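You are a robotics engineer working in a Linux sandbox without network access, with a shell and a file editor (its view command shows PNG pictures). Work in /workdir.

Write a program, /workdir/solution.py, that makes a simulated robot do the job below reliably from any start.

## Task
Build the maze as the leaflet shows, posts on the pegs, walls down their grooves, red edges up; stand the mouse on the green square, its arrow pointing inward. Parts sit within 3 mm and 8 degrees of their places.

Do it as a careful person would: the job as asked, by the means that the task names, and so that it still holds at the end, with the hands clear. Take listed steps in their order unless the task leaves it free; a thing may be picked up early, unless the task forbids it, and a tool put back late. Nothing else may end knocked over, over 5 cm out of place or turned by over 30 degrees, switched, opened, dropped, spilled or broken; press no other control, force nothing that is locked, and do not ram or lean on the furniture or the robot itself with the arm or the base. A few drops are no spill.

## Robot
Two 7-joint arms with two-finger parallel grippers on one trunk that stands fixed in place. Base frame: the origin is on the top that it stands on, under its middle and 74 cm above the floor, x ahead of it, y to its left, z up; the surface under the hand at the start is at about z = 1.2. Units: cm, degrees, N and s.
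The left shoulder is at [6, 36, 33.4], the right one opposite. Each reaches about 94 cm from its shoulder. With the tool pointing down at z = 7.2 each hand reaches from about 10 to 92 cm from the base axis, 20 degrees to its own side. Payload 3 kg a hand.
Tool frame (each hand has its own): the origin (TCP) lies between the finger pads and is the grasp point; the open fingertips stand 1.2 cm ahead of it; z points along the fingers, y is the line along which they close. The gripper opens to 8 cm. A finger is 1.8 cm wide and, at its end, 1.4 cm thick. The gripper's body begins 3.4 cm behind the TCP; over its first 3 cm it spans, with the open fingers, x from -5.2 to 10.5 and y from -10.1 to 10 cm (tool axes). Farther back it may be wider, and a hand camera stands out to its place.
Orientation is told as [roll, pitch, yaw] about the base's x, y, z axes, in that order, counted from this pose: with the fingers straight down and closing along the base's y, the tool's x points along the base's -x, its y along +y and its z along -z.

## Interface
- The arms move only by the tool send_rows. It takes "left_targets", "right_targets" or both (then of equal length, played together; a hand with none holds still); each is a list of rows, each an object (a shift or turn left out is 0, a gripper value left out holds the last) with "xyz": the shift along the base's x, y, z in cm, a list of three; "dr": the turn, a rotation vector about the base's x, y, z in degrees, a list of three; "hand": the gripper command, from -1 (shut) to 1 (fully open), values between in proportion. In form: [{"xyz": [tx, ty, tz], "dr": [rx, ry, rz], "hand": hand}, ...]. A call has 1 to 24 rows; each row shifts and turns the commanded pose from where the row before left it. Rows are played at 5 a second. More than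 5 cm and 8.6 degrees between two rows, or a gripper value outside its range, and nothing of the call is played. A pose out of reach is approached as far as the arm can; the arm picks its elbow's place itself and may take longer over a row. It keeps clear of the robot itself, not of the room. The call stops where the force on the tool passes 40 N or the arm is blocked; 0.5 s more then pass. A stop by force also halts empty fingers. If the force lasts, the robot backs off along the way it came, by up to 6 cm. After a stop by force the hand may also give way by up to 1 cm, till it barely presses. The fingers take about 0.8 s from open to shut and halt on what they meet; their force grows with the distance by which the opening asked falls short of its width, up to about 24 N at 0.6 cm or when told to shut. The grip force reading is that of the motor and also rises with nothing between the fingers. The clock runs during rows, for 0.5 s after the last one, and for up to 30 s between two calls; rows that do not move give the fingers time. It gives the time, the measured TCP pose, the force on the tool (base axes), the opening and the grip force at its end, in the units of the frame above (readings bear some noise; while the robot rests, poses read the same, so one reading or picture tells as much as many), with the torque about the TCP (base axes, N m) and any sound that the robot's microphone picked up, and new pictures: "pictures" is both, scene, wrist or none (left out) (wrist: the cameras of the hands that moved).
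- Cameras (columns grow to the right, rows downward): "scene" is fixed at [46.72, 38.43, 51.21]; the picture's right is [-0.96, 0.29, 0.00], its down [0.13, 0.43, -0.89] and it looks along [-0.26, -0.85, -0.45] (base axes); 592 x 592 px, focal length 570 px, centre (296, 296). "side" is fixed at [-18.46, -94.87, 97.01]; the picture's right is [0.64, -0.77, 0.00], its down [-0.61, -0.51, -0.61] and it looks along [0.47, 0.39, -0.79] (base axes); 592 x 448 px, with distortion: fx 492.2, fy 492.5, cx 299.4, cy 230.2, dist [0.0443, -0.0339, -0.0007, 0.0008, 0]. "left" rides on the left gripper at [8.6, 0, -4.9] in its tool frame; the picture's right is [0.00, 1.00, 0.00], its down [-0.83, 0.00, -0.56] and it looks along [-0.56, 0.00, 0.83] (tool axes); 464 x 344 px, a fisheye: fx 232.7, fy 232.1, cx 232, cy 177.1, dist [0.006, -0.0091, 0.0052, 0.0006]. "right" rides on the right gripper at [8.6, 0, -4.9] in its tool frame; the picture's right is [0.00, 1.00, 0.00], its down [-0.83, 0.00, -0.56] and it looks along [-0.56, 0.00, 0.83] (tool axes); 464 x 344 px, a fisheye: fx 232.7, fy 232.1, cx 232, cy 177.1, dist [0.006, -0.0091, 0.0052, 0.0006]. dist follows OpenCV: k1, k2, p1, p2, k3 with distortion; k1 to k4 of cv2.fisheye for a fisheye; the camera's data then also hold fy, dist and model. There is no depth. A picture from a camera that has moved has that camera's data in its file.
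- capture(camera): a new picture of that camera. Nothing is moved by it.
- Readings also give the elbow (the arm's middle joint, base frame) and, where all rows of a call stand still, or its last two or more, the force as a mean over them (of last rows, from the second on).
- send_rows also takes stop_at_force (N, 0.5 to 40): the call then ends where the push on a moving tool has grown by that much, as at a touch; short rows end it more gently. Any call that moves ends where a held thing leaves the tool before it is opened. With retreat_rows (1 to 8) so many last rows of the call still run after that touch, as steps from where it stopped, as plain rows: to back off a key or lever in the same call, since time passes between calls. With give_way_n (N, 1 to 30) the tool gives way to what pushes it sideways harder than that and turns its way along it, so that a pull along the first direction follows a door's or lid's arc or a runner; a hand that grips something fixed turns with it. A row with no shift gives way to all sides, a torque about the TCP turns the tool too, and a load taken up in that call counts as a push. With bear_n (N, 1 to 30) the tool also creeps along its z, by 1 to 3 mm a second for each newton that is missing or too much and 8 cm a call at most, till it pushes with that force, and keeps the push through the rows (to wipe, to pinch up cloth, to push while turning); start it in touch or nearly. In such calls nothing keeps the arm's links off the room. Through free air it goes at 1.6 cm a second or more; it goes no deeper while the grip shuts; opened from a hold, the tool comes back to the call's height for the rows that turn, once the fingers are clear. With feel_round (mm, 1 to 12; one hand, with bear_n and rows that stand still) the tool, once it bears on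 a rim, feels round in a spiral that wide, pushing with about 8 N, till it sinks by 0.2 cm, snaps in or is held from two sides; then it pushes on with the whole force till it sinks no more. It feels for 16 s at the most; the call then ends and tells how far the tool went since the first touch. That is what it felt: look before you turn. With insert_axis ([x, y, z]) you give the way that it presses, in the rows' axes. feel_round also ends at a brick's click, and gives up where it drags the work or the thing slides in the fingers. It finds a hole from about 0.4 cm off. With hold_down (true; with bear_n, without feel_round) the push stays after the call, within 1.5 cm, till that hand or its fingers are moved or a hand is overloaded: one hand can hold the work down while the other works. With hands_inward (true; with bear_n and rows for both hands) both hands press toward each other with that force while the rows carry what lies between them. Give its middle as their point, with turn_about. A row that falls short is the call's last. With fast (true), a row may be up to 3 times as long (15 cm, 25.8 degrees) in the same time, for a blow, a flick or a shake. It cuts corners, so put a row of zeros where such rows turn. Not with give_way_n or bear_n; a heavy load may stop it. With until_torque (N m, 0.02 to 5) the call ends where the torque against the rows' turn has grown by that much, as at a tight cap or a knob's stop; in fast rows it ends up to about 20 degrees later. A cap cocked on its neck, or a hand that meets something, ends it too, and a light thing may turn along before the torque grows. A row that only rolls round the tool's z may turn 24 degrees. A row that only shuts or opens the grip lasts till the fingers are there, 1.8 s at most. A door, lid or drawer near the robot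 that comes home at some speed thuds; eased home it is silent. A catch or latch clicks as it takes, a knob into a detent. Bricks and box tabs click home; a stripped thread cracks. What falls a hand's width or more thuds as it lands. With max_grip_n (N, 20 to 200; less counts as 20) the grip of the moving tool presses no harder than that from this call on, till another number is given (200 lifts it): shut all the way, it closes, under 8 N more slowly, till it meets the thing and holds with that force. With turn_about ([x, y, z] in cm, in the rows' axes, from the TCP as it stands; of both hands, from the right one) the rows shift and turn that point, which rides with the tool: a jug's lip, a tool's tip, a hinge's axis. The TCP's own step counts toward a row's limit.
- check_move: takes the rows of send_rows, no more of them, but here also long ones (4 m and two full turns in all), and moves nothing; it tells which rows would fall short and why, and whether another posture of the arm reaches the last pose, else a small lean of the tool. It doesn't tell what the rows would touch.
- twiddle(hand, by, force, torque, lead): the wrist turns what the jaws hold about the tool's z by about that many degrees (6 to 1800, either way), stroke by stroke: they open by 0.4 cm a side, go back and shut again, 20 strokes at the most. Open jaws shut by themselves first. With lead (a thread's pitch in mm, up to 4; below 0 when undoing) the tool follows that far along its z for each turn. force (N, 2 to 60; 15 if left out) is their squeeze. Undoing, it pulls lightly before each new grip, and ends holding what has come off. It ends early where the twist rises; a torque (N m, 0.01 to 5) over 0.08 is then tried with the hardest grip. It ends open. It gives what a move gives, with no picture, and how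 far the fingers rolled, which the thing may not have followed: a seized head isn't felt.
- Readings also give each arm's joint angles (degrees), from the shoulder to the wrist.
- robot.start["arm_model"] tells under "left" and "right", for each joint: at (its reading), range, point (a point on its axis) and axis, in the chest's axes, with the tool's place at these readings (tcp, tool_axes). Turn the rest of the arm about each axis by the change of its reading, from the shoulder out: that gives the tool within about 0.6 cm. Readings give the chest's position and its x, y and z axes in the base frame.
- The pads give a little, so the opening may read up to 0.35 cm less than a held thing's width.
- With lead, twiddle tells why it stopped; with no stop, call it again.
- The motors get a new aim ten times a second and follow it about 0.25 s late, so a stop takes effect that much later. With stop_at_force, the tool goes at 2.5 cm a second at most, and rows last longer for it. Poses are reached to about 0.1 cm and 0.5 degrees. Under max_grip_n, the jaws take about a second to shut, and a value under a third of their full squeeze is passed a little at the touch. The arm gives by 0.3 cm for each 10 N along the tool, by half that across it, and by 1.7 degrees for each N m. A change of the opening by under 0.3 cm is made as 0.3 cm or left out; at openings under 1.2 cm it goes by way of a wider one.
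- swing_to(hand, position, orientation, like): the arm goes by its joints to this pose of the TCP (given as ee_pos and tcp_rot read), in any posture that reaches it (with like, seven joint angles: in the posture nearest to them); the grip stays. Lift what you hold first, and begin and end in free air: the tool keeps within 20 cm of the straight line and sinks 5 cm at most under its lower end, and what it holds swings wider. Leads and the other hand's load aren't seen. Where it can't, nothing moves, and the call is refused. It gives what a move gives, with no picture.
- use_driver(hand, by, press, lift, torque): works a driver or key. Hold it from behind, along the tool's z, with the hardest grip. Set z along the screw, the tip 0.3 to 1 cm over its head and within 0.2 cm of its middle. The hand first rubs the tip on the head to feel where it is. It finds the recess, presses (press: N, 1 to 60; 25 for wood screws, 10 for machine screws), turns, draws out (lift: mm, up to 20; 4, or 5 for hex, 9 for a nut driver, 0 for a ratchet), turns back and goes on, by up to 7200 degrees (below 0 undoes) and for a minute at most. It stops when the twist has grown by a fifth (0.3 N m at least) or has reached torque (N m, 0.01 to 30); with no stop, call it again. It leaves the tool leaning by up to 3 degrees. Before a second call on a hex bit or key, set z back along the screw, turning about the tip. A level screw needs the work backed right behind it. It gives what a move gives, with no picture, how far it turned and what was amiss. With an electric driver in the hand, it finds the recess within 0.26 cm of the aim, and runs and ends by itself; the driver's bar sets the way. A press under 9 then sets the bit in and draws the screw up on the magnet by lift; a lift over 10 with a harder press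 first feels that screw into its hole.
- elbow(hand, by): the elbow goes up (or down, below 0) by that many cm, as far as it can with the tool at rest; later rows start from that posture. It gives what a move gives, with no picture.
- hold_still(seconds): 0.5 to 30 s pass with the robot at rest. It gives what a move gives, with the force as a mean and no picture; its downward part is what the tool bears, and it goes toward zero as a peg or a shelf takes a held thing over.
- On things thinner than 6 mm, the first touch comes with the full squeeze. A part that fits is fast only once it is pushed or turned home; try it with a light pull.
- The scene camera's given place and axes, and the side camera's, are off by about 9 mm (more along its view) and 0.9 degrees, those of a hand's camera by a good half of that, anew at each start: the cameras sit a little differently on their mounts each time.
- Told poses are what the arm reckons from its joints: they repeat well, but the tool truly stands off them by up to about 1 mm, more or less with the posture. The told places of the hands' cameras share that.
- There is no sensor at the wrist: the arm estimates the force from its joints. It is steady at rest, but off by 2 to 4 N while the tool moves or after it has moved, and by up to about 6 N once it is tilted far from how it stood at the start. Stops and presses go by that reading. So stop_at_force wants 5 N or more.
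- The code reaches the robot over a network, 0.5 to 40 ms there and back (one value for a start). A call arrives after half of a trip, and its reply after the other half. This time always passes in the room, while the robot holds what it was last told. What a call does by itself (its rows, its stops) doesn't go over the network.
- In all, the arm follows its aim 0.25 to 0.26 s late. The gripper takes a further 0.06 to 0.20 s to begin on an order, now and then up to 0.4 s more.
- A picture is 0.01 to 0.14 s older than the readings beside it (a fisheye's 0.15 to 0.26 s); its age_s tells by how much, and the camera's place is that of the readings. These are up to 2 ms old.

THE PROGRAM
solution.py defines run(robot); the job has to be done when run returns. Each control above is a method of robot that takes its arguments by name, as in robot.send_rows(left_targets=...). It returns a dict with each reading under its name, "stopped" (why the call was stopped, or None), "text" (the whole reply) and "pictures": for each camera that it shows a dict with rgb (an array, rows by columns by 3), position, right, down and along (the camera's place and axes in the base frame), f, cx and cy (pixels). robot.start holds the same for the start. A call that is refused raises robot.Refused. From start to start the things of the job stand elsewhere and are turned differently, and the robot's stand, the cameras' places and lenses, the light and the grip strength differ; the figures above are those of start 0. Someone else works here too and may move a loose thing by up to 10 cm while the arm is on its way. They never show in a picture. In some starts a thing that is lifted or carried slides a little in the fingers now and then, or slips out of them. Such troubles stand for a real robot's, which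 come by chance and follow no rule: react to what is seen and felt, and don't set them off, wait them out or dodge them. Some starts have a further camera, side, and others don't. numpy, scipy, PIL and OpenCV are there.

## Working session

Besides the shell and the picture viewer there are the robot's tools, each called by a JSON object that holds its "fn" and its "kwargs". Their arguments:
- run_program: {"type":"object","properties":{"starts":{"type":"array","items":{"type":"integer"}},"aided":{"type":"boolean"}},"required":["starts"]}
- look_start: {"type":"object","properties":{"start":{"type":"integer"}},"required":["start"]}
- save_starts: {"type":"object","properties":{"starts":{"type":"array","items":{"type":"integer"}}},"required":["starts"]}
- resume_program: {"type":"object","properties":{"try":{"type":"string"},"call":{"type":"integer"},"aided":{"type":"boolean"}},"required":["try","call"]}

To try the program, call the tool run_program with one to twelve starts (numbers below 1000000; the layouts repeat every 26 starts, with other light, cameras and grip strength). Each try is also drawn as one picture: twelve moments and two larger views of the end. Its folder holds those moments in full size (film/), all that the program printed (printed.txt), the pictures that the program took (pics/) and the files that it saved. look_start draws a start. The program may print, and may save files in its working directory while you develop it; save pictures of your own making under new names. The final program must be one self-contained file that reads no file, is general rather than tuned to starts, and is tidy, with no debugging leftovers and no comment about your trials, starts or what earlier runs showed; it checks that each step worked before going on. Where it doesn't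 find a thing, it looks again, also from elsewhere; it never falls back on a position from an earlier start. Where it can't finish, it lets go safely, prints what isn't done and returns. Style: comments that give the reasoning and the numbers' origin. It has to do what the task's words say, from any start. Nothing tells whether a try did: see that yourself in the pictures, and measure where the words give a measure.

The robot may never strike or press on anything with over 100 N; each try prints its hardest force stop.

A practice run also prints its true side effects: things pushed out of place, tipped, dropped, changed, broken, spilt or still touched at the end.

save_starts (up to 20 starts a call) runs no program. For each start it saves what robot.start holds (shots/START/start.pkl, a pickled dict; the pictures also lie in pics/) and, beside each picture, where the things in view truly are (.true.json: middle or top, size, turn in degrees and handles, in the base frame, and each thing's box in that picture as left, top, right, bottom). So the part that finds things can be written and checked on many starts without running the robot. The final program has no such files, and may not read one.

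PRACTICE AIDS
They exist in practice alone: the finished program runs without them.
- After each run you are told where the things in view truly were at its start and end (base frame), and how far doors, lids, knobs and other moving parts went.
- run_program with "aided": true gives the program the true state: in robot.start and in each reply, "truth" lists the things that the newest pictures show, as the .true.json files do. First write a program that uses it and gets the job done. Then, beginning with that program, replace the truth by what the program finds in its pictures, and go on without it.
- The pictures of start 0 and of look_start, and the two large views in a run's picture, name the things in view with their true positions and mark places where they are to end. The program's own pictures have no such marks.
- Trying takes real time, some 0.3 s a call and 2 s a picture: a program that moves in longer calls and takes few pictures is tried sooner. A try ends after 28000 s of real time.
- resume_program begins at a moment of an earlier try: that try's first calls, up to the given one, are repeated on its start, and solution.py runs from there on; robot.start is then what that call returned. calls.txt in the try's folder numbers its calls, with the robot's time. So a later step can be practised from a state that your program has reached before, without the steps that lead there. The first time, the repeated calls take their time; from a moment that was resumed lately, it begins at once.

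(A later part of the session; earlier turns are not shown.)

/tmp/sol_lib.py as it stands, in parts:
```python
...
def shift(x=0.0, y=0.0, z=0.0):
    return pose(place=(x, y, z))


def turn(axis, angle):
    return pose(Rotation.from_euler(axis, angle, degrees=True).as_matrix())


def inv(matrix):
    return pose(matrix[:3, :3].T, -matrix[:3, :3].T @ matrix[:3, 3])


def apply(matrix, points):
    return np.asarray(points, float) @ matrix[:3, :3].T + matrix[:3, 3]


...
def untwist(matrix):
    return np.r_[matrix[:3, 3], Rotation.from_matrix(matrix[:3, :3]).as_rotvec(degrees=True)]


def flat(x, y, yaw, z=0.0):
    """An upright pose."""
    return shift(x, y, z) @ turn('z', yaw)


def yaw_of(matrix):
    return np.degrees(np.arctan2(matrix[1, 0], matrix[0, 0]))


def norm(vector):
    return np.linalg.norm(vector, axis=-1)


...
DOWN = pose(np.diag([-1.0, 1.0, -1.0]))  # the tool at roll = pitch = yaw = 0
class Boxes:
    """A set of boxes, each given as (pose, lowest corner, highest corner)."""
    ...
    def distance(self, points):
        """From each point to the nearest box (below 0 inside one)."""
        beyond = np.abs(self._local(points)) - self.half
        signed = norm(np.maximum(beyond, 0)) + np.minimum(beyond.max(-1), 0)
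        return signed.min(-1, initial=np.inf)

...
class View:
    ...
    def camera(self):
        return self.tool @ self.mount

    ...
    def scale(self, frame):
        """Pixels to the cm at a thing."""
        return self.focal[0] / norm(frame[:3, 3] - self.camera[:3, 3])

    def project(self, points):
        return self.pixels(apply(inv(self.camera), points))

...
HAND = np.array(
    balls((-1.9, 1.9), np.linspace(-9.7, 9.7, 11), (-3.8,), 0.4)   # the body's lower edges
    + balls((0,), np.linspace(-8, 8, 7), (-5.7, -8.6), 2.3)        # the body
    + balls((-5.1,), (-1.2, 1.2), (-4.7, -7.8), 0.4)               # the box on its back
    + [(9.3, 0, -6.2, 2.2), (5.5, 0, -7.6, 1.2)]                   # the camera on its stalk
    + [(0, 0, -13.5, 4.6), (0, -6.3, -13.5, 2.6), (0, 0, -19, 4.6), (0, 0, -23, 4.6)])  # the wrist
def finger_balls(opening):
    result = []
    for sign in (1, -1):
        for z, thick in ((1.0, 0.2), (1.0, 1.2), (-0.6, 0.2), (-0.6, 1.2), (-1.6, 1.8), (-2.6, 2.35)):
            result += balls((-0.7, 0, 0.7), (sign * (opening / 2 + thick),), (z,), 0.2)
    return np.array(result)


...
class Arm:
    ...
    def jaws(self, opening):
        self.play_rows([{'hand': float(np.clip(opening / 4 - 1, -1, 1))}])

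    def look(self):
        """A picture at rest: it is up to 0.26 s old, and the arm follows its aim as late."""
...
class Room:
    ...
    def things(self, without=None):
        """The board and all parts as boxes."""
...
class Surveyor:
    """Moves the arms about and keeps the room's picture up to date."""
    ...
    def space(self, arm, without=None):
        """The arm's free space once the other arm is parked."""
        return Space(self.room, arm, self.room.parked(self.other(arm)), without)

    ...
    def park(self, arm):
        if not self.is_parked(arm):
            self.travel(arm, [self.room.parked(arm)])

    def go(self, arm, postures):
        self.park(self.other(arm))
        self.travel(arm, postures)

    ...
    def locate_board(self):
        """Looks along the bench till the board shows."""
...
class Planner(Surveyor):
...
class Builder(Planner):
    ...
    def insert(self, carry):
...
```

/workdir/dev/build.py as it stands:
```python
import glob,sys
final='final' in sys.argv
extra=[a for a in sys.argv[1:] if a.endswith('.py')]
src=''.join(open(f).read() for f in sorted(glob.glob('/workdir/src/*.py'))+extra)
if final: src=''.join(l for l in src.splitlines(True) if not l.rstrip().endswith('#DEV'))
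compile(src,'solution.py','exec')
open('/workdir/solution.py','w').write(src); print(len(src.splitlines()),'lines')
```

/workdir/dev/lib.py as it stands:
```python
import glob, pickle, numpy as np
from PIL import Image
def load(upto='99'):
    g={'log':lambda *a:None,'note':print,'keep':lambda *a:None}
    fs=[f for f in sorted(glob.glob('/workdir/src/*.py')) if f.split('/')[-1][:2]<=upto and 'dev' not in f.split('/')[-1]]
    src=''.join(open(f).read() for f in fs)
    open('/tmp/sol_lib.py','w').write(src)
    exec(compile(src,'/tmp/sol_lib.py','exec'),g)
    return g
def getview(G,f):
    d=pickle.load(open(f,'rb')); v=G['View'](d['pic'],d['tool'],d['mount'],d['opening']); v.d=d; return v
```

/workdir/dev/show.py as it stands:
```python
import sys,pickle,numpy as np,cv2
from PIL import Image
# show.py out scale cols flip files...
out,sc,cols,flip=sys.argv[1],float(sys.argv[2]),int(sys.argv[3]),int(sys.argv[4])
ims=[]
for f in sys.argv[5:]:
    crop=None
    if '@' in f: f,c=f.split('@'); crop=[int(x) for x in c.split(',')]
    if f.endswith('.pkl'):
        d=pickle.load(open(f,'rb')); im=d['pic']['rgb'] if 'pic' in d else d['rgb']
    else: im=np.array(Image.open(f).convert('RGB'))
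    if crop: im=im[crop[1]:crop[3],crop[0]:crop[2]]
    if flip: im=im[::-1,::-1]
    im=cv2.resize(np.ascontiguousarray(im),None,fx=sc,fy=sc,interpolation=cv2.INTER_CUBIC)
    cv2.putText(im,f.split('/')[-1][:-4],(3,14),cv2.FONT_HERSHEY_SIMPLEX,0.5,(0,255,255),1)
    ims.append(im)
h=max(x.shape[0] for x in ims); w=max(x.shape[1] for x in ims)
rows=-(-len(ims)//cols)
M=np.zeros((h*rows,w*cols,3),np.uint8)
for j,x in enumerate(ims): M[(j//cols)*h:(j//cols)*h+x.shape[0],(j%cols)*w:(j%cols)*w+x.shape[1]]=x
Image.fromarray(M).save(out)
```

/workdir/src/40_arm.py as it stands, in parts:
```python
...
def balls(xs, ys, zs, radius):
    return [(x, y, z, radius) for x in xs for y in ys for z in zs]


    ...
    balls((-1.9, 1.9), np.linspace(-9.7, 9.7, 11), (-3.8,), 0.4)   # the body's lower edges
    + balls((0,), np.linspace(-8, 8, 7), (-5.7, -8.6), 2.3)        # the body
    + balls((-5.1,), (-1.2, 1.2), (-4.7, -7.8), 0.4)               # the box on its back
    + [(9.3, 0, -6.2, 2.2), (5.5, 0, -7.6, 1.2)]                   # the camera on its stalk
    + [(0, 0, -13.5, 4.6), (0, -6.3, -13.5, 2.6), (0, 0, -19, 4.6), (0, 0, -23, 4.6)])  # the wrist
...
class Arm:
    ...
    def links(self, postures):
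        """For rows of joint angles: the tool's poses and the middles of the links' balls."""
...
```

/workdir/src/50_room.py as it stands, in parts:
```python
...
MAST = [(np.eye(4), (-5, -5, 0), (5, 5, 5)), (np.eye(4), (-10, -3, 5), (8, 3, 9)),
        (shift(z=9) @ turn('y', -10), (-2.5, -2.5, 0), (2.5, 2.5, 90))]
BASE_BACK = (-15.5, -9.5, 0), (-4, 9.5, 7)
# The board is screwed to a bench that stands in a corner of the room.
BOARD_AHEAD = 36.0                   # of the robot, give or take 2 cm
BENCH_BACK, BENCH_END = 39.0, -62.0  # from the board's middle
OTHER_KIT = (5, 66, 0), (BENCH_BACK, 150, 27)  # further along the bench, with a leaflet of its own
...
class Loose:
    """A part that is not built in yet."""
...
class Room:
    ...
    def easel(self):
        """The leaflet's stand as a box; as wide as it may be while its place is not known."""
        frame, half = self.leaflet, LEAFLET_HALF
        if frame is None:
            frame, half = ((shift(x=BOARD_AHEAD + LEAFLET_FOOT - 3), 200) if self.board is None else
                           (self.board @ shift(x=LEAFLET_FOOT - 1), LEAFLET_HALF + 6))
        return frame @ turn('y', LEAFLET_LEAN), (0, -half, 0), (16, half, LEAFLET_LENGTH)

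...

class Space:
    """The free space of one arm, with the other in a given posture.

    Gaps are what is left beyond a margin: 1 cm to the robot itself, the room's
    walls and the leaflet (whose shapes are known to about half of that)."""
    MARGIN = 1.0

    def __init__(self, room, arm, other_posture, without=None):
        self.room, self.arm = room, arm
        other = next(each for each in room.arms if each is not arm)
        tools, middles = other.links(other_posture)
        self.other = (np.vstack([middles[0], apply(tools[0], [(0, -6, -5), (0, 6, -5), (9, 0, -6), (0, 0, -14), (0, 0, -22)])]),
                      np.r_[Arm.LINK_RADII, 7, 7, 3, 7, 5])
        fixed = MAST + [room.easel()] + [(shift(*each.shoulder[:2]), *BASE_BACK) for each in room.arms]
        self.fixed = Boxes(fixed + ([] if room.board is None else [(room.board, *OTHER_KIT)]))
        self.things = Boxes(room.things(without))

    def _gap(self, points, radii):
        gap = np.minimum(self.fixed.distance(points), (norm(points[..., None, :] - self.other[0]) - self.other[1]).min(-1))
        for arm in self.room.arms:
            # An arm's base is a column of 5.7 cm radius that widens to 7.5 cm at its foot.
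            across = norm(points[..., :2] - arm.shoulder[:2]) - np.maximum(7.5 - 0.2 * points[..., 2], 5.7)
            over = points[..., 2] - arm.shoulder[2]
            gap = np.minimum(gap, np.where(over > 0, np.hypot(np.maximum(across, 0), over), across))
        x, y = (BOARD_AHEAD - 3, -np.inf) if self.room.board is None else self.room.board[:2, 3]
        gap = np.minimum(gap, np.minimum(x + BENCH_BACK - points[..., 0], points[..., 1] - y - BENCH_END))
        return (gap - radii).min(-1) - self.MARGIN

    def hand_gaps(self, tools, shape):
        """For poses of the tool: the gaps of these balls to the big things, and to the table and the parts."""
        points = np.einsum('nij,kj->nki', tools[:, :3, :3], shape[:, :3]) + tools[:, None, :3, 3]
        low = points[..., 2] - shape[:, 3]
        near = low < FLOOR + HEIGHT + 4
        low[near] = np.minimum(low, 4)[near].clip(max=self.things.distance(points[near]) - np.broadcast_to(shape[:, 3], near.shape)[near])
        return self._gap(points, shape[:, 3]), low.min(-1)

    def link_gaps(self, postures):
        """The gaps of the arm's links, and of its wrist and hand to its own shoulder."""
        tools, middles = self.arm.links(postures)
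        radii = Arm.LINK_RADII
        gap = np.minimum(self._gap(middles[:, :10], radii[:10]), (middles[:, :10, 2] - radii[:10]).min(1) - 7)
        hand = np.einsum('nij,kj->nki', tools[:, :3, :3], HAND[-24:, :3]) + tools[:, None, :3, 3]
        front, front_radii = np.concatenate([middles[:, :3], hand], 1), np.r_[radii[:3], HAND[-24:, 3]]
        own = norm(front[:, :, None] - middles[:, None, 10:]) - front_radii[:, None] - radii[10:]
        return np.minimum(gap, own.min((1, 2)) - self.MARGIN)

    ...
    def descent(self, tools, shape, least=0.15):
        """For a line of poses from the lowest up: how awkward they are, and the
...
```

```bash
cd /workdir; cat > dev/t10.py <<'EOF'
import sys,pickle,re,glob; sys.path.insert(0,'dev')
from lib import *
G=load(); globals().update(G)
class R: pass
r=R(); r.start=pickle.load(open('shots/6/start.pkl','rb'))
s=Surveyor(r); s.room.board=shift(36.4,1.4)
out=pickle.load(open('runs/011_start6/ask.pkl','rb'))
print(sorted({float(x) for o in out for x in re.findall(r'short by ([\d.]+) cm',o[8])})[:6])
print([o[8] for o in out if o[5]==12][0][:600])
sh=np.vstack([HAND,finger_balls(1)])
import collections
D=collections.defaultdict(list)
for side,yaw,tilt,z,y,n,x,why,t in out:
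    if 1<n<25 and 'body' in why and n>3:
        tool=flat(x,y,yaw,z)@turn('y',tilt)@DOWN
        P=apply(tool,sh[:,:3]); rad=norm(P[:,:2]-[6,-36])-sh[:,3]
        low=P[:,2]-sh[:,3]<14
        if low.any() and rad[low].min()<12:
            i=np.flatnonzero(low)[rad[low].argmin()]
            D[(side,yaw,tilt,z)].append('%d:%.1f(%d)'%(y,rad[i],i))
for k,v in D.items():
    if k[3]!=7: print(k,' '.join(v))
EOF
python dev/t10.py
```

```text
[0.3, 0.4, 0.5, 0.6, 0.7, 0.8]
right hand would fall short: row 1 (row 1: the arm would meet the robot's body; short by 0.9 cm and 0.0 degrees; another posture of the arm reaches the last pose)
('right', 90, 0, 4) -27:9.9(21) -30:9.9(21) -33:10.0(21)
('right', 90, 25, 4) -24:9.9(40) -27:9.5(21) -30:9.6(21) -33:9.7(21) -36:9.8(21) -39:10.0(34) -42:10.0(35) -45:9.9(35) -48:9.6(35)
('right', 90, 50, 4) -36:9.7(21) -39:9.8(34) -42:10.0(35) -45:10.1(35) -48:10.2(35)
('right', 90, 50, 12) -42:9.7(34) -45:9.6(34) -48:9.5(34)
('right', 90, 70, 4) -48:10.3(35)
('right', 90, 70, 12) -48:9.9(35)
('right', -90, -50, 4) -36:9.8(0) -39:9.7(22) -42:9.5(23) -45:9.3(23) -48:9.5(23)
('right', -90, -50, 12) -42:9.6(22) -45:9.8(22) -48:9.9(22)
('right', -90, -25, 4) -27:9.6(0) -30:9.7(0) -33:9.8(0) -36:9.8(0) -39:9.6(22) -42:9.5(23) -45:9.5(23) -48:10.0(43)
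('right', -90, 0, 4) -27:10.0(0) -30:9.9(0)
('right', 0, 0, 4) -24:10.3(40) -27:10.1(40) -30:10.0(40) -33:9.7(40) -36:9.3(40) -39:9.4(40) -42:9.3(40) -45:8.9(40) -48:9.6(21)
('left', 90, 0, 4) -24:10.3(21) -27:9.9(21) -30:9.9(21) -33:9.8(21) -36:9.6(34) -39:9.6(10)
('left', 90, 25, 4) -24:9.4(40) -27:9.5(21) -30:9.6(21) -33:9.7(21) -36:9.7(21) -39:9.6(34) -42:9.4(35) -45:9.4(35)
('left', 90, 50, 4) -30:9.5(21) -33:9.5(21) -36:9.6(21) -39:9.7(34) -42:9.4(35) -45:9.2(35) -48:9.4(35)
('left', 90, 50, 12) -30:10.5(34) -33:10.2(34) -36:10.0(34) -39:9.7(34) -42:9.5(34) -45:9.7(34)
('left', 90, 70, 4) -42:9.5(34) -45:9.1(35)
('left', 90, 70, 12) -33:10.5(10) -36:10.2(10) -42:9.4(34) -45:9.1(35) -48:9.1(35)
('left', -90, -50, 4) -30:9.6(0) -33:9.6(0) -36:9.7(0) -39:9.8(22) -42:10.0(23) -45:10.1(23) -48:10.9(23)
('left', -90, -50, 12) -30:10.6(22) -33:10.3(22) -36:10.1(22) -48:9.5(22)
('left', -90, -25, 4) -27:9.5(0) -30:9.6(0) -33:9.7(0) -36:9.8(0) -39:10.0(22) -45:9.8(23)
('left', -90, 0, 4) -24:9.9(0) -27:9.8(0) -33:10.0(0) -39:9.6(11)
('left', -90, 25, 4) -24:10.4(43) -27:10.5(23)
('left', 0, 0, 4) -24:9.5(11) -27:10.1(40) -30:10.0(40) -33:9.7(40) -36:9.3(40)
('left', 0, 25, 4) -24:9.3(11) -27:9.8(40) -30:9.6(40) -33:9.3(40) -36:8.9(40)
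```

```bash
cd /workdir; python - <<'EOF'
import sys,glob,pickle; sys.path.insert(0,'dev')
from lib import *; from truth import *
G=load(); globals().update(G)
import cv2
ims=[]
for d in sorted(glob.glob('runs/00[5-9]_start*')):
    st=int(d.split('start')[1])
    m=[t for t in things(st) if t[0]=='mouse']
    if not m: continue
    _,x,y,yaw=m[0]
    for f in sorted(glob.glob(d+'/v*.pkl')):
        try: v=getview(G,f)
        except Exception as e: continue
        fr=flat(x,y,yaw+90,1)
        sc=v.scale(fr); p=v.project(fr[:3,3][None])[0]
        if sc>10.5 and 40<p[0]<424 and 40<p[1]<304 and apply(inv(v.camera),fr[:3,3])[2]>0:
            r=int(sc*4.5); im=cv2.getRectSubPix(v.rgb,(2*r,2*r),(float(p[0]),float(p[1])))
            im=cv2.resize(im,(380,380),interpolation=cv2.INTER_CUBIC)
            e=apply(inv(fr),v.camera[:3,3]).round(0)
            cv2.putText(im,f[5:]+str(e),(2,12),0,0.4,(0,255,255)); ims.append((sc,im))
ims=[i for s,i in sorted(ims,key=lambda a:-a[0])][:8]
while len(ims)<8: ims.append(ims[0]*0)
Image.fromarray(np.vstack([np.hstack(ims[:4]),np.hstack(ims[4:])])).save('/tmp/m.png')
EOF
```

```text
(no output)
```

View /tmp/m.png

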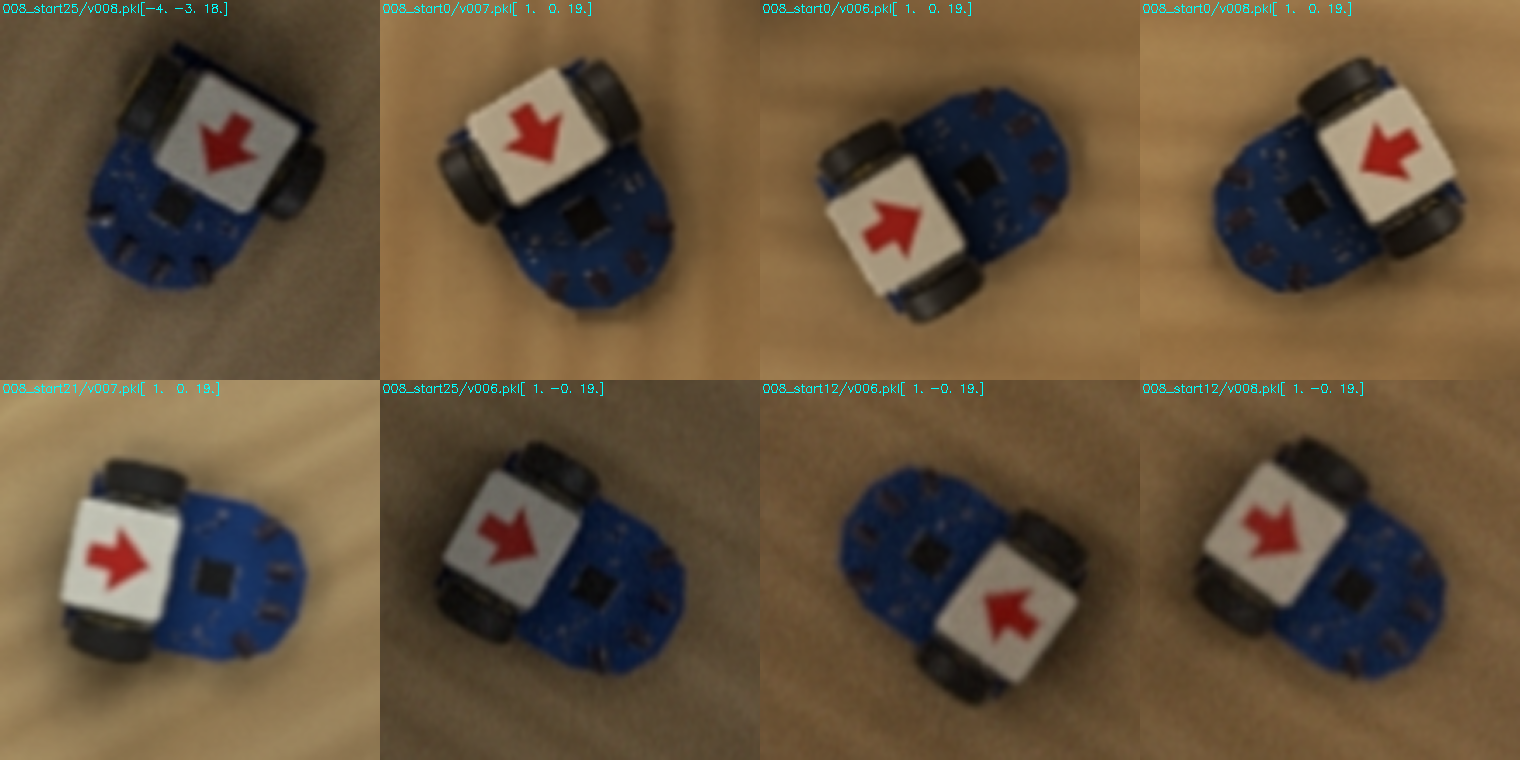

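```bash
cd /workdir; cat dev/feas.py; python - <<'EOF'
import pickle
s=pickle.load(open('shots/6/start.pkl','rb'))
print(s['arm_model']['right']['range'], s['arm_model']['left']['range'])
EOF
grep -h -E "rows" runs/009_start21/log.txt | sed -n 8,50p | cut -c1-150
```

```text
import sys; sys.path.insert(0,'dev')
from lib import *; from truth import *
import time
G=load('50'); globals().update(G)
class Rb: pass
def world(i):
    r=Rb(); r.start=pickle.load(open(f'shots/{i}/start.pkl','rb'))
    arms=[Arm(r,'right'),Arm(r,'left')]; room=Room(arms)
    room.board=flat(35.2,YC[i],0); room.leaflet=room.board@shift(18)
    room.loose=[Loose(k,flat(x,y,a+(90 if k=='mouse' else 0))) for k,x,y,a in things(i)]
    return room,arms
WID={'post':1.6,'wall':1.0,'mouse':2.6}
def grips(kind,level):
    out=[]
    tilts=[(0,12,24,-10),(0,12,24,36,48,-10,-22),(0,20,40,-15)][level]
    offs=[0] if kind!='wall' else [(0,1.8,-1.8),(0,1.8,-1.8,3,-3),(0,3,-3)][level]
    mis=[(0,0)] if level<2 else [(r,y) for r in (0,15,-15,26,-26) for y in (0,20,-20,40,-40)]
    for t in tilts:
        for o in offs:
            for r,y in mis:
                out.append((abs(t)/40+abs(o)/4+abs(r)/15+abs(y)/20,(t,o,r,y),shift(o,0,2.8 if kind!='mouse' else 2.35)@turn('z',y)@turn('x',r)@turn('y',t)@DOWN))
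    return sorted(out,key=lambda g:g[0])
def best(room,arms,kind,frame,level,without,lifts=(0,4,9),op=1.0):
    b=(np.inf,)
    for arm,other in (arms,arms[::-1]):
        if norm(frame[:2,3]-arm.shoulder[:2])>100: continue
        sp=Space(room,arm,room.parked(other),without)
        for c,name,g in grips(kind,level):
            if c>b[0]: break
            shape=np.vstack([HAND,finger_balls(WID[kind]+op+(abs(name[3])/20+abs(name[2])/20))])
            for fl in {'post':(0,90,180,270),'wall':(0,180),'mouse':(90,270)}[kind]:
                t=frame@turn('z',fl)@g
                cc,Q=sp.descent([shift(z=h)@t for h in lifts],shape)
                if cc+c<b[0]: b=(round(cc+c,2),arm.side,name,fl,Q[0].round().tolist())
    return b
if __name__=='__main__':
    t0=time.time()
    for i in range(26):
        room,arms=world(i)
        for p in room.loose:
            for level in range(3):
                b=best(room,arms,p.kind,p.frame,level,p)
                if b[0]<np.inf: break
            if level>0 or b[0]>2.8: print(i,p.kind,p.frame[:2,3],round(yaw_of(p.frame)),'level',level,b,flush=True)
    print(time.time()-t0)
[[-164.0, 164.0], [-99.0, 99.0], [-164.0, 164.0], [6.0, 174.0], [-164.0, 164.0], [-33.0, 179.0], [-209.0, 119.0]] [[-164.0, 164.0], [-99.0, 99.0], [-164.0, 164.0], [6.0, 174.0], [-164.0, 164.0], [-33.0, 179.0], [-209.0, 119.0]]
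    53.1 r rows [45.55, -9.41, 9.24] [0.2, -0.4, -160.3] F[1.0, 0.7, 1.9] w1.56 g40.1 j[-31, 32, 60, 138, -51, 37, -130] 
    57.8 r rows [41.25, -39.05, 8.37] [-0.1, -0.4, -179.9] F[1.6, 0.3, 0.8] w1.56 g40.2 j[-97, 32, 77, 158, -67, 34, -139] 
    60.0 r rows [41.24, -39.11, 6.28] [-0.1, -0.4, -180.0] F[2.3, 0.0, 1.6] w1.56 g40.0 j[-90, 33, 69, 156, -72, 32, -135] 
    60.7 r rows [41.25, -39.1, 6.29] [-0.1, -0.4, -180.0] F[2.4, 0.0, 1.6] w1.56 g40.1 j[-90, 33, 69, 156, -72, 32, -135] 
    61.4 r rows [41.3, -39.01, 6.32] [0.3, 0.0, 180.0] F[0.5, 0.7, 2.0] w1.56 g40.1 j[-89, 33, 68, 156, -73, 32, -134] 
    62.2 r rows [41.26, -39.1, 6.19] [0.2, -0.8, -180.0] F[-0.3, 0.4, 2.0] w1.56 g40.3 j[-89, 33, 68, 156, -72, 33, -135] 
    62.9 r rows [41.19, -39.01, 6.3] [-0.1, -0.4, 180.0] F[0.2, 0.5, 1.1] w1.56 g39.9 j[-90, 33, 69, 156, -72, 32, -135] 
    63.6 r rows [41.27, -39.11, 6.28] [-0.1, -0.4, -180.0] F[0.4, 1.3, 1.4] w1.56 g40.0 j[-90, 33, 69, 156, -72, 32, -135] 
    64.3 r rows [41.21, -39.01, 6.27] [0.1, -0.1, -179.7] F[0.0, 0.8, 2.2] w1.56 g40.0 j[-90, 33, 68, 156, -73, 32, -135] 
    65.0 r rows [41.27, -39.1, 6.26] [0.1, -0.2, 179.8] F[1.1, 0.6, 0.9] w1.56 g39.9 j[-90, 33, 68, 156, -72, 32, -135] 
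    65.8 r rows [41.27, -39.1, 6.24] [0.1, -0.6, -179.6] F[0.9, 1.2, 2.3] w1.56 g40.5 j[-90, 33, 69, 156, -72, 32, -136] 
    66.5 r rows [41.22, -39.04, 6.23] [0.1, -0.6, 179.8] F[1.2, 1.4, 1.0] w1.56 g40.2 j[-89, 33, 69, 156, -72, 32, -135] 
    67.2 r rows [41.27, -39.11, 6.24] [-0.3, -0.3, 179.8] F[0.9, 0.8, 0.9] w1.56 g40.5 j[-90, 33, 68, 156, -72, 32, -135] 
    67.9 r rows [41.26, -39.1, 6.29] [0.5, -0.3, -179.7] F[1.2, 1.3, 1.4] w1.56 g39.6 j[-89, 32, 69, 156, -72, 32, -135] 
    69.5 r rows [41.23, -39.03, 6.07] [0.3, -0.4, -179.6] F[-0.2, 0.5, 1.2] w1.56 g40.9 j[-89, 33, 68, 156, -73, 32, -135] STOP stopped in row 5 (righ
    70.2 r rows [41.34, -39.08, 6.23] [0.0, 0.0, 179.8] F[0.7, 0.3, 0.4] w1.56 g39.9 j[-89, 33, 68, 156, -73, 32, -135] 
    71.0 r rows [41.34, -39.07, 6.33] [-0.1, -0.7, 179.9] F[-0.2, 1.2, 1.2] w1.56 g40.1 j[-90, 33, 69, 156, -71, 32, -136] 
    71.7 r rows [41.33, -39.05, 6.19] [0.0, -0.1, -179.6] F[-0.1, 0.9, 0.7] w1.56 g40.0 j[-89, 33, 68, 156, -73, 32, -135] 
    72.4 r rows [41.3, -39.07, 6.28] [0.0, -0.2, 179.8] F[0.3, 1.1, 1.1] w1.56 g40.2 j[-89, 32, 68, 156, -72, 32, -135] 
    73.1 r rows [41.31, -39.07, 6.27] [0.0, -1.0, 179.8] F[0.4, 0.7, 1.9] w1.56 g40.2 j[-89, 33, 68, 156, -71, 33, -136] 
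    73.8 r rows [41.3, -39.07, 6.27] [0.0, -0.2, -179.6] F[0.2, 1.4, 1.9] w1.56 g39.5 j[-89, 33, 68, 156, -72, 32, -136] 
    75.4 r rows [41.24, -39.05, 6.09] [0.0, -0.3, -179.7] F[0.8, 1.9, 2.3] w1.56 g39.9 j[-89, 33, 68, 156, -73, 32, -135] STOP stopped in row 5 (right
    76.1 r rows [41.31, -39.09, 6.27] [0.0, -0.3, 179.8] F[0.4, 0.9, 1.0] w1.56 g40.0 j[-89, 32, 68, 156, -72, 32, -135] 
    76.8 r rows [41.14, -39.09, 6.26] [0.0, -0.3, 179.8] F[0.4, -0.2, 1.8] w1.56 g39.8 j[-90, 32, 68, 156, -72, 32, -135] 
    77.5 r rows [41.14, -39.09, 6.25] [0.0, -0.3, -179.6] F[0.5, 0.3, 2.6] w1.56 g40.1 j[-90, 32, 68, 156, -72, 32, -136] 
    78.3 r rows [41.24, -39.02, 6.24] [0.3, -0.6, 179.8] F[1.5, -0.1, 1.3] w1.56 g40.0 j[-89, 32, 68, 156, -72, 32, -135] 
    79.0 r rows [41.15, -39.08, 6.24] [0.0, -0.3, -179.6] F[1.0, -0.1, 2.0] w1.56 g39.9 j[-90, 32, 68, 156, -72, 32, -136] 
    79.7 r rows [41.14, -39.1, 6.32] [0.0, -0.3, 179.8] F[0.6, 0.5, 1.3] w1.56 g40.1 j[-90, 32, 69, 157, -72, 32, -135] 
    81.3 r rows [41.18, -39.06, 6.03] [-0.1, -0.3, 179.8] F[1.6, 1.6, 2.1] w1.56 g40.0 j[-89, 32, 67, 156, -73, 31, -135] STOP stopped in row 6 (right
    82.1 r rows [41.28, -39.13, 6.28] [0.0, -0.3, 179.9] F[0.6, 1.2, 1.7] w1.56 g39.9 j[-89, 32, 68, 156, -72, 32, -135] 
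    82.8 r rows [41.22, -39.2, 6.25] [0.3, -0.6, -179.6] F[0.0, 0.3, 1.7] w1.56 g40.0 j[-89, 32, 68, 156, -72, 32, -136] 
    83.5 r rows [41.27, -39.15, 6.24] [0.0, -0.3, 179.9] F[0.0, -0.6, 1.9] w1.56 g40.0 j[-89, 32, 68, 156, -72, 32, -135] 
    84.2 r rows [41.27, -39.15, 6.24] [0.0, -0.3, 179.9] F[0.0, -0.6, 1.9] w1.56 g40.5 j[-89, 32, 68, 156, -72, 32, -135] 
    85.0 r rows [41.27, -39.15, 6.24] [0.0, -0.3, 179.9] F[0.0, -0.6, 1.8] w1.56 g39.2 j[-89, 32, 68, 156, -72, 32, -135] 
    85.7 r rows [41.19, -39.06, 6.34] [0.0, -0.3, -179.6] F[0.5, 0.5, 1.4] w1.56 g40.0 j[-90, 32, 69, 156, -72, 32, -136] 
    87.3 r rows [41.17, -39.05, 6.07] [-0.1, -0.3, -179.6] F[0.3, 1.4, 2.3] w1.56 g39.8 j[-89, 32, 68, 156, -72, 31, -135] STOP stopped in row 6 (righ
    88.1 r rows [41.35, -39.07, 6.26] [0.3, -0.6, 179.9] F[1.7, 0.3, 0.8] w1.56 g39.7 j[-89, 32, 68, 156, -71, 32, -135] 
    88.8 r rows [41.25, -39.0, 6.28] [0.0, -0.3, 179.9] F[0.6, 1.1, 1.3] w1.56 g39.5 j[-89, 32, 68, 156, -72, 31, -135] 
    89.5 r rows [41.25, -38.99, 6.28] [-0.1, -0.3, 179.9] F[0.7, 1.1, 1.3] w1.56 g40.5 j[-89, 32, 68, 156, -72, 31, -135] 
    90.2 r rows [41.25, -38.99, 6.28] [-0.1, -0.3, 179.9] F[0.6, 1.0, 1.3] w1.56 g40.0 j[-89, 32, 68, 156, -72, 31, -135] 
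    91.0 r rows [41.21, -39.03, 6.27] [0.3, -0.7, -179.6] F[0.4, 0.2, 1.8] w1.56 g40.2 j[-89, 32, 68, 156, -72, 32, -136] 
    91.7 r rows [41.27, -38.96, 6.26] [-0.1, -0.3, 179.9] F[0.6, 0.9, 1.5] w1.56 g40.1 j[-89, 32, 68, 156, -72, 31, -135] 
    93.3 r rows [41.23, -39.0, 5.95] [-0.1, -0.3, 179.9] F[0.5, 0.4, 1.5] w1.56 g40.6 j[-88, 32, 67, 156, -73, 31, -134] STOP stopped in row 5 (right 
```

```bash
cd /workdir; python - <<'EOF'
import re
p='src/50_room.py'; s=open(p).read()
a=s.index('class Space:'); b=s.index('    def hand_gaps')
s=s[:a]+'''class Space:
    """The free space of one arm, with the other in a given posture.

    Gaps are what is left beyond a margin. The robot stops by itself 2 cm short of its
    own body; the room's walls and the leaflet are known to about half of 1 cm."""
    OWN_MARGIN, ROOM_MARGIN = 2.0, 1.0

    def __init__(self, room, arm, other_posture, without=None):
        self.room, self.arm = room, arm
        other = next(each for each in room.arms if each is not arm)
        tools, middles = other.links(other_posture)
        self.other = (np.vstack([middles[0], apply(tools[0], [(0, -6, -5), (0, 6, -5), (9, 0, -6), (0, 0, -14), (0, 0, -22)])]),
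                      np.r_[Arm.LINK_RADII, 7, 7, 3, 7, 5])
        self.trunk = Boxes(MAST + [(shift(*each.shoulder[:2]), *BASE_BACK) for each in room.arms])
        self.furniture = Boxes([room.easel()] + ([] if room.board is None else [(room.board, *OTHER_KIT)]))
        self.things = Boxes(room.things(without))

    def _gap(self, points, radii):
        own = np.minimum(self.trunk.distance(points), (norm(points[..., None, :] - self.other[0]) - self.other[1]).min(-1))
        for arm, (radius, top) in itertools.product(self.room.arms, BASE):
            across, over = norm(points[..., :2] - arm.shoulder[:2]) - radius, points[..., 2] - top
            own = np.minimum(own, np.where(over > 0, np.hypot(np.maximum(across, 0), over), across))
        x, y = (BOARD_AHEAD - 3, -np.inf) if self.room.board is None else self.room.board[:2, 3]
        room = np.minimum(self.furniture.distance(points), np.minimum(x + BENCH_BACK - points[..., 0], points[..., 1] - y - BENCH_END))
        return (np.minimum(own - self.OWN_MARGIN, room - self.ROOM_MARGIN) - radii).min(-1)

'''+s[b:]
s=s.replace("own.min((1, 2)) - self.MARGIN","own.min((1, 2)) - self.OWN_MARGIN")
s=s.replace("BASE_BACK = (-15.5, -9.5, 0), (-4, 9.5, 7)\n","BASE_BACK = (-15.5, -9.5, 0), (-4, 9.5, 7)\nBASE = (7.9, 14.0), (6.0, 33.4)  # its column as the robot reckons it (by check_move): radius, top\n")
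open(p,'w').write(s)
p='src/40_arm.py'; s=open(p).read()
s=s.replace("""    + balls((0,), np.linspace(-8, 8, 7), (-5.7, -8.6), 2.3)        # the body
""","""    + balls((-1.9, 1.9), (-9.7, 9.7), (-6,), 0.75)                 # its ends
    + balls((0,), np.linspace(-8, 8, 7), (-5.7, -8.6), 2.3)        # the body
""").replace("(9.3, 0, -6.2, 2.2)","(9.3, 0, -6.2, 2.4)")
open(p,'w').write(s)
EOF
cat > dev/feas.py <<'EOF'
import sys; sys.path.insert(0,'dev')
from lib import *; from truth import *
import time
G=load('80'); globals().update(G)
class Rb: pass
def world(i):
    r=Rb(); r.start=pickle.load(open(f'shots/{i}/start.pkl','rb'))
    P=Planner(r); room=P.room
    room.board=flat(36.45,YC[i]+0.4,0); room.leaflet=room.board@shift(18,1)
    room.loose=[Loose(k,flat(x,y,a+(90 if k=='mouse' else 0))) for k,x,y,a in things(i)]
    return P
def G2(kind,level):
    out=[]
    tilts=[(0,12,24,-10),(0,12,24,36,48,60,-10,-22),(0,20,40,55,-15,-25)][level]
    offs=[0] if kind!='wall' else [(0,1.8,-1.8),(0,1.8,-1.8,3,-3,3.9,-3.9),(0,3.3,-3.3)][level]
    mis=[(0,0)] if level<2 else [(r,y) for r in (0,15,-15,26,-26) for y in (0,20,-20,40,-40,60,-60)]
    for t in tilts:
        for o in offs:
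            for r,y in mis:
                out.append((abs(t)/40+abs(o)/4+abs(r)/15+abs(y)/20,(t,o,r,y),shift(o,0,2.8+max(t-40,0)/100 if kind!='mouse' else 2.35)@turn('z',y)@turn('x',r)@turn('y',t)@DOWN))
    return sorted(out,key=lambda g:g[0])
WID={'post':1.6,'wall':1.0,'mouse':2.6}
def best(P,kind,frame,level,without,lifts=(0,3,6.5),op=1.0):
    b=(np.inf,)
    for arm in P.arms:
        if norm(frame[:2,3]-arm.shoulder[:2])>100: continue
        sp=P.space(arm,without)
        for c,name,g in G2(kind,level):
            if c>b[0]: break
            for fl in {'post':(0,90,180,270),'wall':(0,180),'mouse':(0,90,180,270)}[kind]:
                shape=np.vstack([HAND,finger_balls((4.6 if kind=='mouse' and fl in (0,180) else WID[kind])+op+(abs(name[3])/20+abs(name[2])/20))])
                t=frame@(shift(-1.47) if kind=='mouse' else np.eye(4))@turn('z',fl)@g
                cc,Q=sp.descent([shift(z=h)@t for h in lifts],shape)
                if cc+c<b[0]: b=(round(float(cc+c),2),arm.side,name,fl,Q[0].round().astype(int).tolist())
    return b
if __name__=='__main__':
    t0=time.time()
    for i in map(int,sys.argv[1:]):
        P=world(i); room=P.room
        todo=list(room.loose)
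        for level in (0,0,0,1,1,2,2):
            for p in list(todo):
                b=best(P,p.kind,p.frame,level,p)
                if b[0]<np.inf:
                    todo.remove(p); room.loose.remove(p)
                    if level>0: print(i,p.kind,p.frame[:2,3],round(yaw_of(p.frame)),'level',level,b,flush=True)
        for p in todo: print(i,p.kind,p.frame[:2,3],round(yaw_of(p.frame)),'INFEASIBLE',flush=True)
    print(time.time()-t0)
EOF
(OMP_NUM_THREADS=1 python dev/feas.py $(seq 0 12) > /tmp/f1.txt &  OMP_NUM_THREADS=1 python dev/feas.py $(seq 13 25) > /tmp/f2.txt; wait); cat /tmp/f1.txt /tmp/f2.txt
```

```text
0 wall [  6.1 -19. ] 135 level 1 (2.53, 'left', (-10, -3.9, 0, 0), 180, [44, 29, 47, 132, -58, 33, 92])
0 wall [ 17.5 -24.5] 141 level 2 (3.13, 'left', (-15, 0, 0, 40), 0, [79, 33, -3, 109, 23, 44, -120])
2 wall [ 17.3 -31.3] -100 level 1 (3.4, 'right', (60, 3, 0, 0), 180, [61, 5, -4, 166, -21, 68, -4])
2 post [10.6 -3.2] -163 level 2 (5.38, 'left', (40, 0, 15, -40), 180, [79, 20, -5, 132, 26, 68, 38])
2 wall [ 13. -48.] -165 level 2 (4.22, 'right', (55, 0, 0, -40), 180, [-60, 2, 18, 167, -16, 65, -3])
3 wall [64.6 -8.7] 9 level 2 (4.43, 'right', (40, 0, 0, -60), 180, [30, 37, 3, 104, -59, 51, -53])
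3 wall [ 57.9 -17.7] 27 INFEASIBLE
4 mouse [ 57.9 -44.4] -169 level 1 (1.4, 'right', (-22, 0, 0, 0), 270, [-9, 26, -4, 121, 31, 47, -138])
4 wall [14.7  1.8] -85 level 2 (3.09, 'right', (40, 3.3, 0, -20), 180, [82, 25, -5, 122, 4, 73, 0])
5 wall [ 17.8 -46.8] -125 level 1 (3.92, 'right', (60, 3.9, 0, 0), 0, [-78, 5, -9, 167, 36, 67, 5])
5 wall [ 12.1 -23.7] 137 level 2 (3.99, 'left', (-15, -3.3, 0, -40), 180, [81, 25, 4, 131, -12, 9, 13])
6 wall [55.9 31.5] -142 level 1 (2.23, 'left', (-22, -3.9, 0, 0), 0, [2, 27, -4, 117, 18, 55, -156])
6 post [ 9.6 24.1] -96 level 2 (2.96, 'right', (-25, 0, 15, 0), 180, [83, 28, 9, 123, 73, 7, -62])
9 wall [64.4 28.3] 69 level 2 (3.4, 'left', (0, -3.3, 26, 0), 180, [-20, 30, 20, 131, -20, -4, -96])
11 post [ 16.9 -30.7] -3 level 2 (5.24, 'left', (55, 0, 15, 40), 0, [65, 44, 5, 97, 68, 58, 65])
11 wall [16.6 28.5] 76 level 2 (2.99, 'right', (-25, -3.3, 0, 20), 0, [92, 31, -5, 121, 60, 7, -67])
12 wall [12.7  1.2] 130 level 1 (1.99, 'left', (36, 3.9, 0, 0), 180, [76, 18, -4, 134, 15, 63, 10])
51.40884447097778
13 wall [10.6 14.1] 164 level 1 (2.0, 'right', (36, 3.9, 0, 0), 180, [67, 20, 6, 133, 55, 43, 42])
13 wall [  9.  -50.5] 162 level 1 (2.5, 'right', (60, 1.8, 0, 0), 180, [-43, 6, -3, 165, -26, 68, -5])
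13 post [8.8 7.2] 137 level 1 (1.95, 'right', (36, 0, 0, 0), 270, [82, 22, -3, 127, 22, 64, 17])
14 wall [11.1  4.1] 11 level 1 (1.71, 'right', (-22, -3.9, 0, 0), 180, [79, 11, -5, 144, 33, 40, -146])
14 post [ 11.  -25.2] -166 level 2 (5.69, 'right', (55, 0, -15, 40), 180, [70, 2, -5, 168, 1, 66, 18])
16 wall [ 21.5 -29.4] -50 level 1 (2.56, 'left', (-22, -3.9, 0, 0), 180, [70, 61, 5, 56, 5, 83, -158])
16 post [12.3 -3.7] -129 level 2 (2.95, 'left', (40, 0, 0, 20), 90, [76, 17, -6, 137, 37, 60, 22])
16 wall [16.8 35. ] -98 INFEASIBLE
17 post [11.9 -3.4] 63 level 1 (2.44, 'left', (48, 0, 0, 0), 270, [73, 22, -4, 131, 33, 71, 18])
17 wall [15.9 27.1] 8 level 1 (1.97, 'right', (-22, -3.9, 0, 0), 180, [-148, -56, -130, 94, -24, 57, -102])
17 wall [31.7  3.1] 14 level 2 (3.93, 'right', (0, 3.3, 0, 60), 0, [59, 16, -4, 139, 3, 25, -22])
18 wall [  4.9 -20.5] 31 level 1 (2.07, 'left', (24, 3.9, 0, 0), 0, [89, 22, -2, 130, 55, 27, 68])
19 wall [51.3 -1.1] 51 level 1 (2.4, 'left', (48, 3.9, 0, 0), 0, [26, 36, -2, 107, 53, 66, 39])
19 wall [ 18.8 -31.9] -109 level 2 (3.24, 'left', (-25, 0, 0, -20), 0, [81, 39, -3, 103, 46, 30, -89])
19 wall [4.  6.9] -178 INFEASIBLE
22 post [58.7 -3.9] -30 level 2 (6.03, 'right', (20, 0, -15, -60), 180, [32, 33, 5, 110, -40, 45, -21])
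22 wall [16.7 -1.5] -89 level 2 (2.48, 'left', (20, 3.3, 0, 20), 0, [77, 14, -2, 138, 3, 48, 3])
22 wall [  2.9 -51.8] -165 level 2 (4.55, 'right', (55, 0, 0, 60), 0, [-97, 6, -6, 161, 2, 68, 0])
23 wall [11.5  3.4] -120 level 1 (2.1, 'right', (-22, -3.9, 0, 0), 0, [83, 17, -5, 135, 10, 50, -170])
23 post [10.3 -4.7] -125 level 2 (2.99, 'left', (40, 0, 15, 0), 90, [73, 23, 4, 126, 16, 71, 37])
23 wall [ 8.4 21. ] 33 level 2 (3.77, 'right', (-25, 0, 0, 40), 0, [71, 26, 10, 128, -78, 7, 82])
24 wall [ 23.3 -61.3] -177 level 1 (1.97, 'right', (12, 3.9, 0, 0), 0, [-38, 15, -47, 155, -120, -26, -144])
24 wall [ 65.2 -11.7] -19 level 2 (3.86, 'right', (55, 3.3, 0, -20), 180, [41, 34, -7, 115, -80, 49, -40])
25 wall [ 18.3 -25.9] 115 level 1 (3.63, 'right', (48, 3.9, 0, 0), 0, [77, -4, -1, 171, -33, 58, -9])
57.386908769607544
```

```bash
cd /workdir; cat > dev/x2.py <<'EOF'


def run(robot):
    import re, pickle
    s = Surveyor(robot)
    arm = s.locate_board()
    for a in s.arms:
        a.jaws(1); s.park(a)
    out = []
    def scan(arm, start, step):
        last = arm.tool
        rows = [{'xyz': (start[:3, 3] - last[:3, 3]).tolist(), 'dr': untwist(start @ inv(last))[3:].tolist()}] + [{'xyz': list(step)}] * 23
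        t = robot.check_move(**{arm.side + '_targets': rows})['text']
        m = re.search(r'row (\d+): ([^;]*);', t)
        return (int(m.group(1)), m.group(2), t) if m else (25, '', t)
    right, left = s.arms
    for arm, sgn in ((left, 1), (right, -1)):
        for yaw in (0, 90, 180):
            tool0 = flat(24, 4 * sgn, yaw * sgn, 14) @ DOWN
            cost, Q = s.space(arm).descent([tool0], arm.shape())
            if cost == np.inf:
                print('no', arm.side, yaw); continue
            try:
                s.go(arm, Q[:5])
            except Failed as e:
                print('fail', arm.side, yaw); continue
            print(arm.side, yaw, arm.joints)
            if yaw == 0: arm.look()
            for tilt in (0, 45, -25):
                for z in (3, 12):
                    for y in range(18, -10, -3):
                        start = flat(24, y * sgn, yaw * sgn, z) @ turn('y', tilt) @ DOWN
                        n, why, t = scan(arm, start, (-1.2, 0, 0))
                        x = 24 - 1.2 * (n - 2)
                        if 2 < n < 25:
                            n2, why2, t = scan(arm, shift(x=x + 1.2 - 24) @ start, (-0.1, 0, 0))
                            if 1 < n2 < 25:
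                                x, why = x + 1.2 - 0.1 * (n2 - 2), why2
                        out.append((arm.side, yaw * sgn, tilt, z, y * sgn, n, x, why, t))
    pickle.dump(out, open('ask.pkl', 'wb'))
    print(len(out))
EOF
python dev/build.py dev/x2.py;  python dev/show.py /tmp/a.png 1.3 2 0 shots/19/pics/*scene.png shots/19/pics/*side.png shots/3/pics/*scene.png shots/16/pics/*scene.png 2>&1 | tail -1; ls shots/19/pics shots/3/pics shots/16/pics
```

```text
1394 lines
shots/16/pics:
000_left.json
000_left.png
000_left.true.json
000_right.json
000_right.png
000_right.true.json
000_scene.json
000_scene.png
000_scene.true.json
000_side.json
000_side.png
000_side.true.json

shots/19/pics:
000_left.json
000_left.png
000_left.true.json
000_right.json
000_right.png
000_right.true.json
000_scene.json
000_scene.png
000_scene.true.json
000_side.json
000_side.png
000_side.true.json

shots/3/pics:
000_left.json
000_left.png
000_left.true.json
000_right.json
000_right.png
000_right.true.json
000_scene.json
000_scene.png
000_scene.true.json
000_side.json
000_side.png
000_side.true.json
```

{"fn": "run_program", "kwargs": {"starts": [19]}}

```text
start 19: the program ran to its end; ended at 55 s after 695 calls; force stops 0; side effects: none; picture: runs/012_start19/film.png
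truly, at the start (base frame, cm): maze post middle [18.3, -61.5, 1.8], turned 24.0 degrees; maze post middle [21.1, -4.4, 1.8], turned 58.0 degrees; maze post middle [36.3, -76.4, 1.8], turned 12.0 degrees; maze post middle [10.5, -15.2, 1.8], turned 46.0 degrees; maze post middle [24.4, -73.4, 1.8], turned -80.0 degrees; maze post middle [17.5, -13.1, 1.8], turned 71.0 degrees; maze wall middle [26.0, 17.2, 1.8], turned 130.0 degrees; maze wall middle [18.8, -31.9, 1.8], turned -109.0 degrees; maze wall middle [29.9, -0.6, 1.8], turned -124.0 degrees; maze wall middle [49.3, -60.0, 1.8], turned -95.0 degrees; maze wall middle [4.0, 6.9, 1.8], turned -178.0 degrees; maze wall middle [34.0, -63.6, 1.8], turned 35.0 degrees; maze wall middle [51.3, -1.1, 1.8], turned 51.0 degrees; maze wall middle [20.6, -68.0, 1.8], turned -5.0 degrees; maze wall middle [41.4, 5.2, 1.8], turned 34.0 degrees; robot mouse middle [12.5, -59.1, 1.1], turned 3.0 degrees
truly, at the end (base frame, cm): maze post middle [18.3, -61.5, 1.8], turned 24.0 degrees; maze post middle [21.1, -4.4, 1.8], turned 58.0 degrees; maze post middle [36.3, -76.4, 1.8], turned 12.0 degrees; maze post middle [10.5, -15.2, 1.8], turned 46.0 degrees; maze post middle [24.4, -73.4, 1.8], turned -80.0 degrees; maze post middle [17.5, -13.1, 1.8], turned 71.0 degrees; maze wall middle [26.0, 17.2, 1.8], turned 130.0 degrees; maze wall middle [18.8, -31.9, 1.8], turned -109.0 degrees; maze wall middle [29.9, -0.6, 1.8], turned -124.0 degrees; maze wall middle [49.3, -60.0, 1.8], turned -95.0 degrees; maze wall middle [4.0, 6.9, 1.8], turned -178.0 degrees; maze wall middle [34.0, -63.6, 1.8], turned 35.0 degrees; maze wall middle [51.3, -1.1, 1.8], turned 51.0 degrees; maze wall middle [20.6, -68.0, 1.8], turned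 -5.0 degrees; maze wall middle [41.4, 5.2, 1.8], turned 34.0 degrees; robot mouse middle [12.5, -59.1, 1.1], turned 3.0 degrees
left 0 [ 51.2  -7.8  10.2 162.2   3.3  25.4  58.2]
left 90 [ 106.5  -11.3  -50.1  161.7  -19.4   26.8 -195.6]
left 180 [  69.5   -7.9   -9.7  162.3   -2.9   25.3 -117.5]
right 0 [ 51.1  -7.8  10.3 162.3   2.7  25.3  58.9]
right 90 [ 107.5  -11.7  -51.4  161.7  -20.2   27.  -195.3]
right 180 [  70.2   -7.8  -10.3  162.4   -3.4   25.2 -116.9]
360
```

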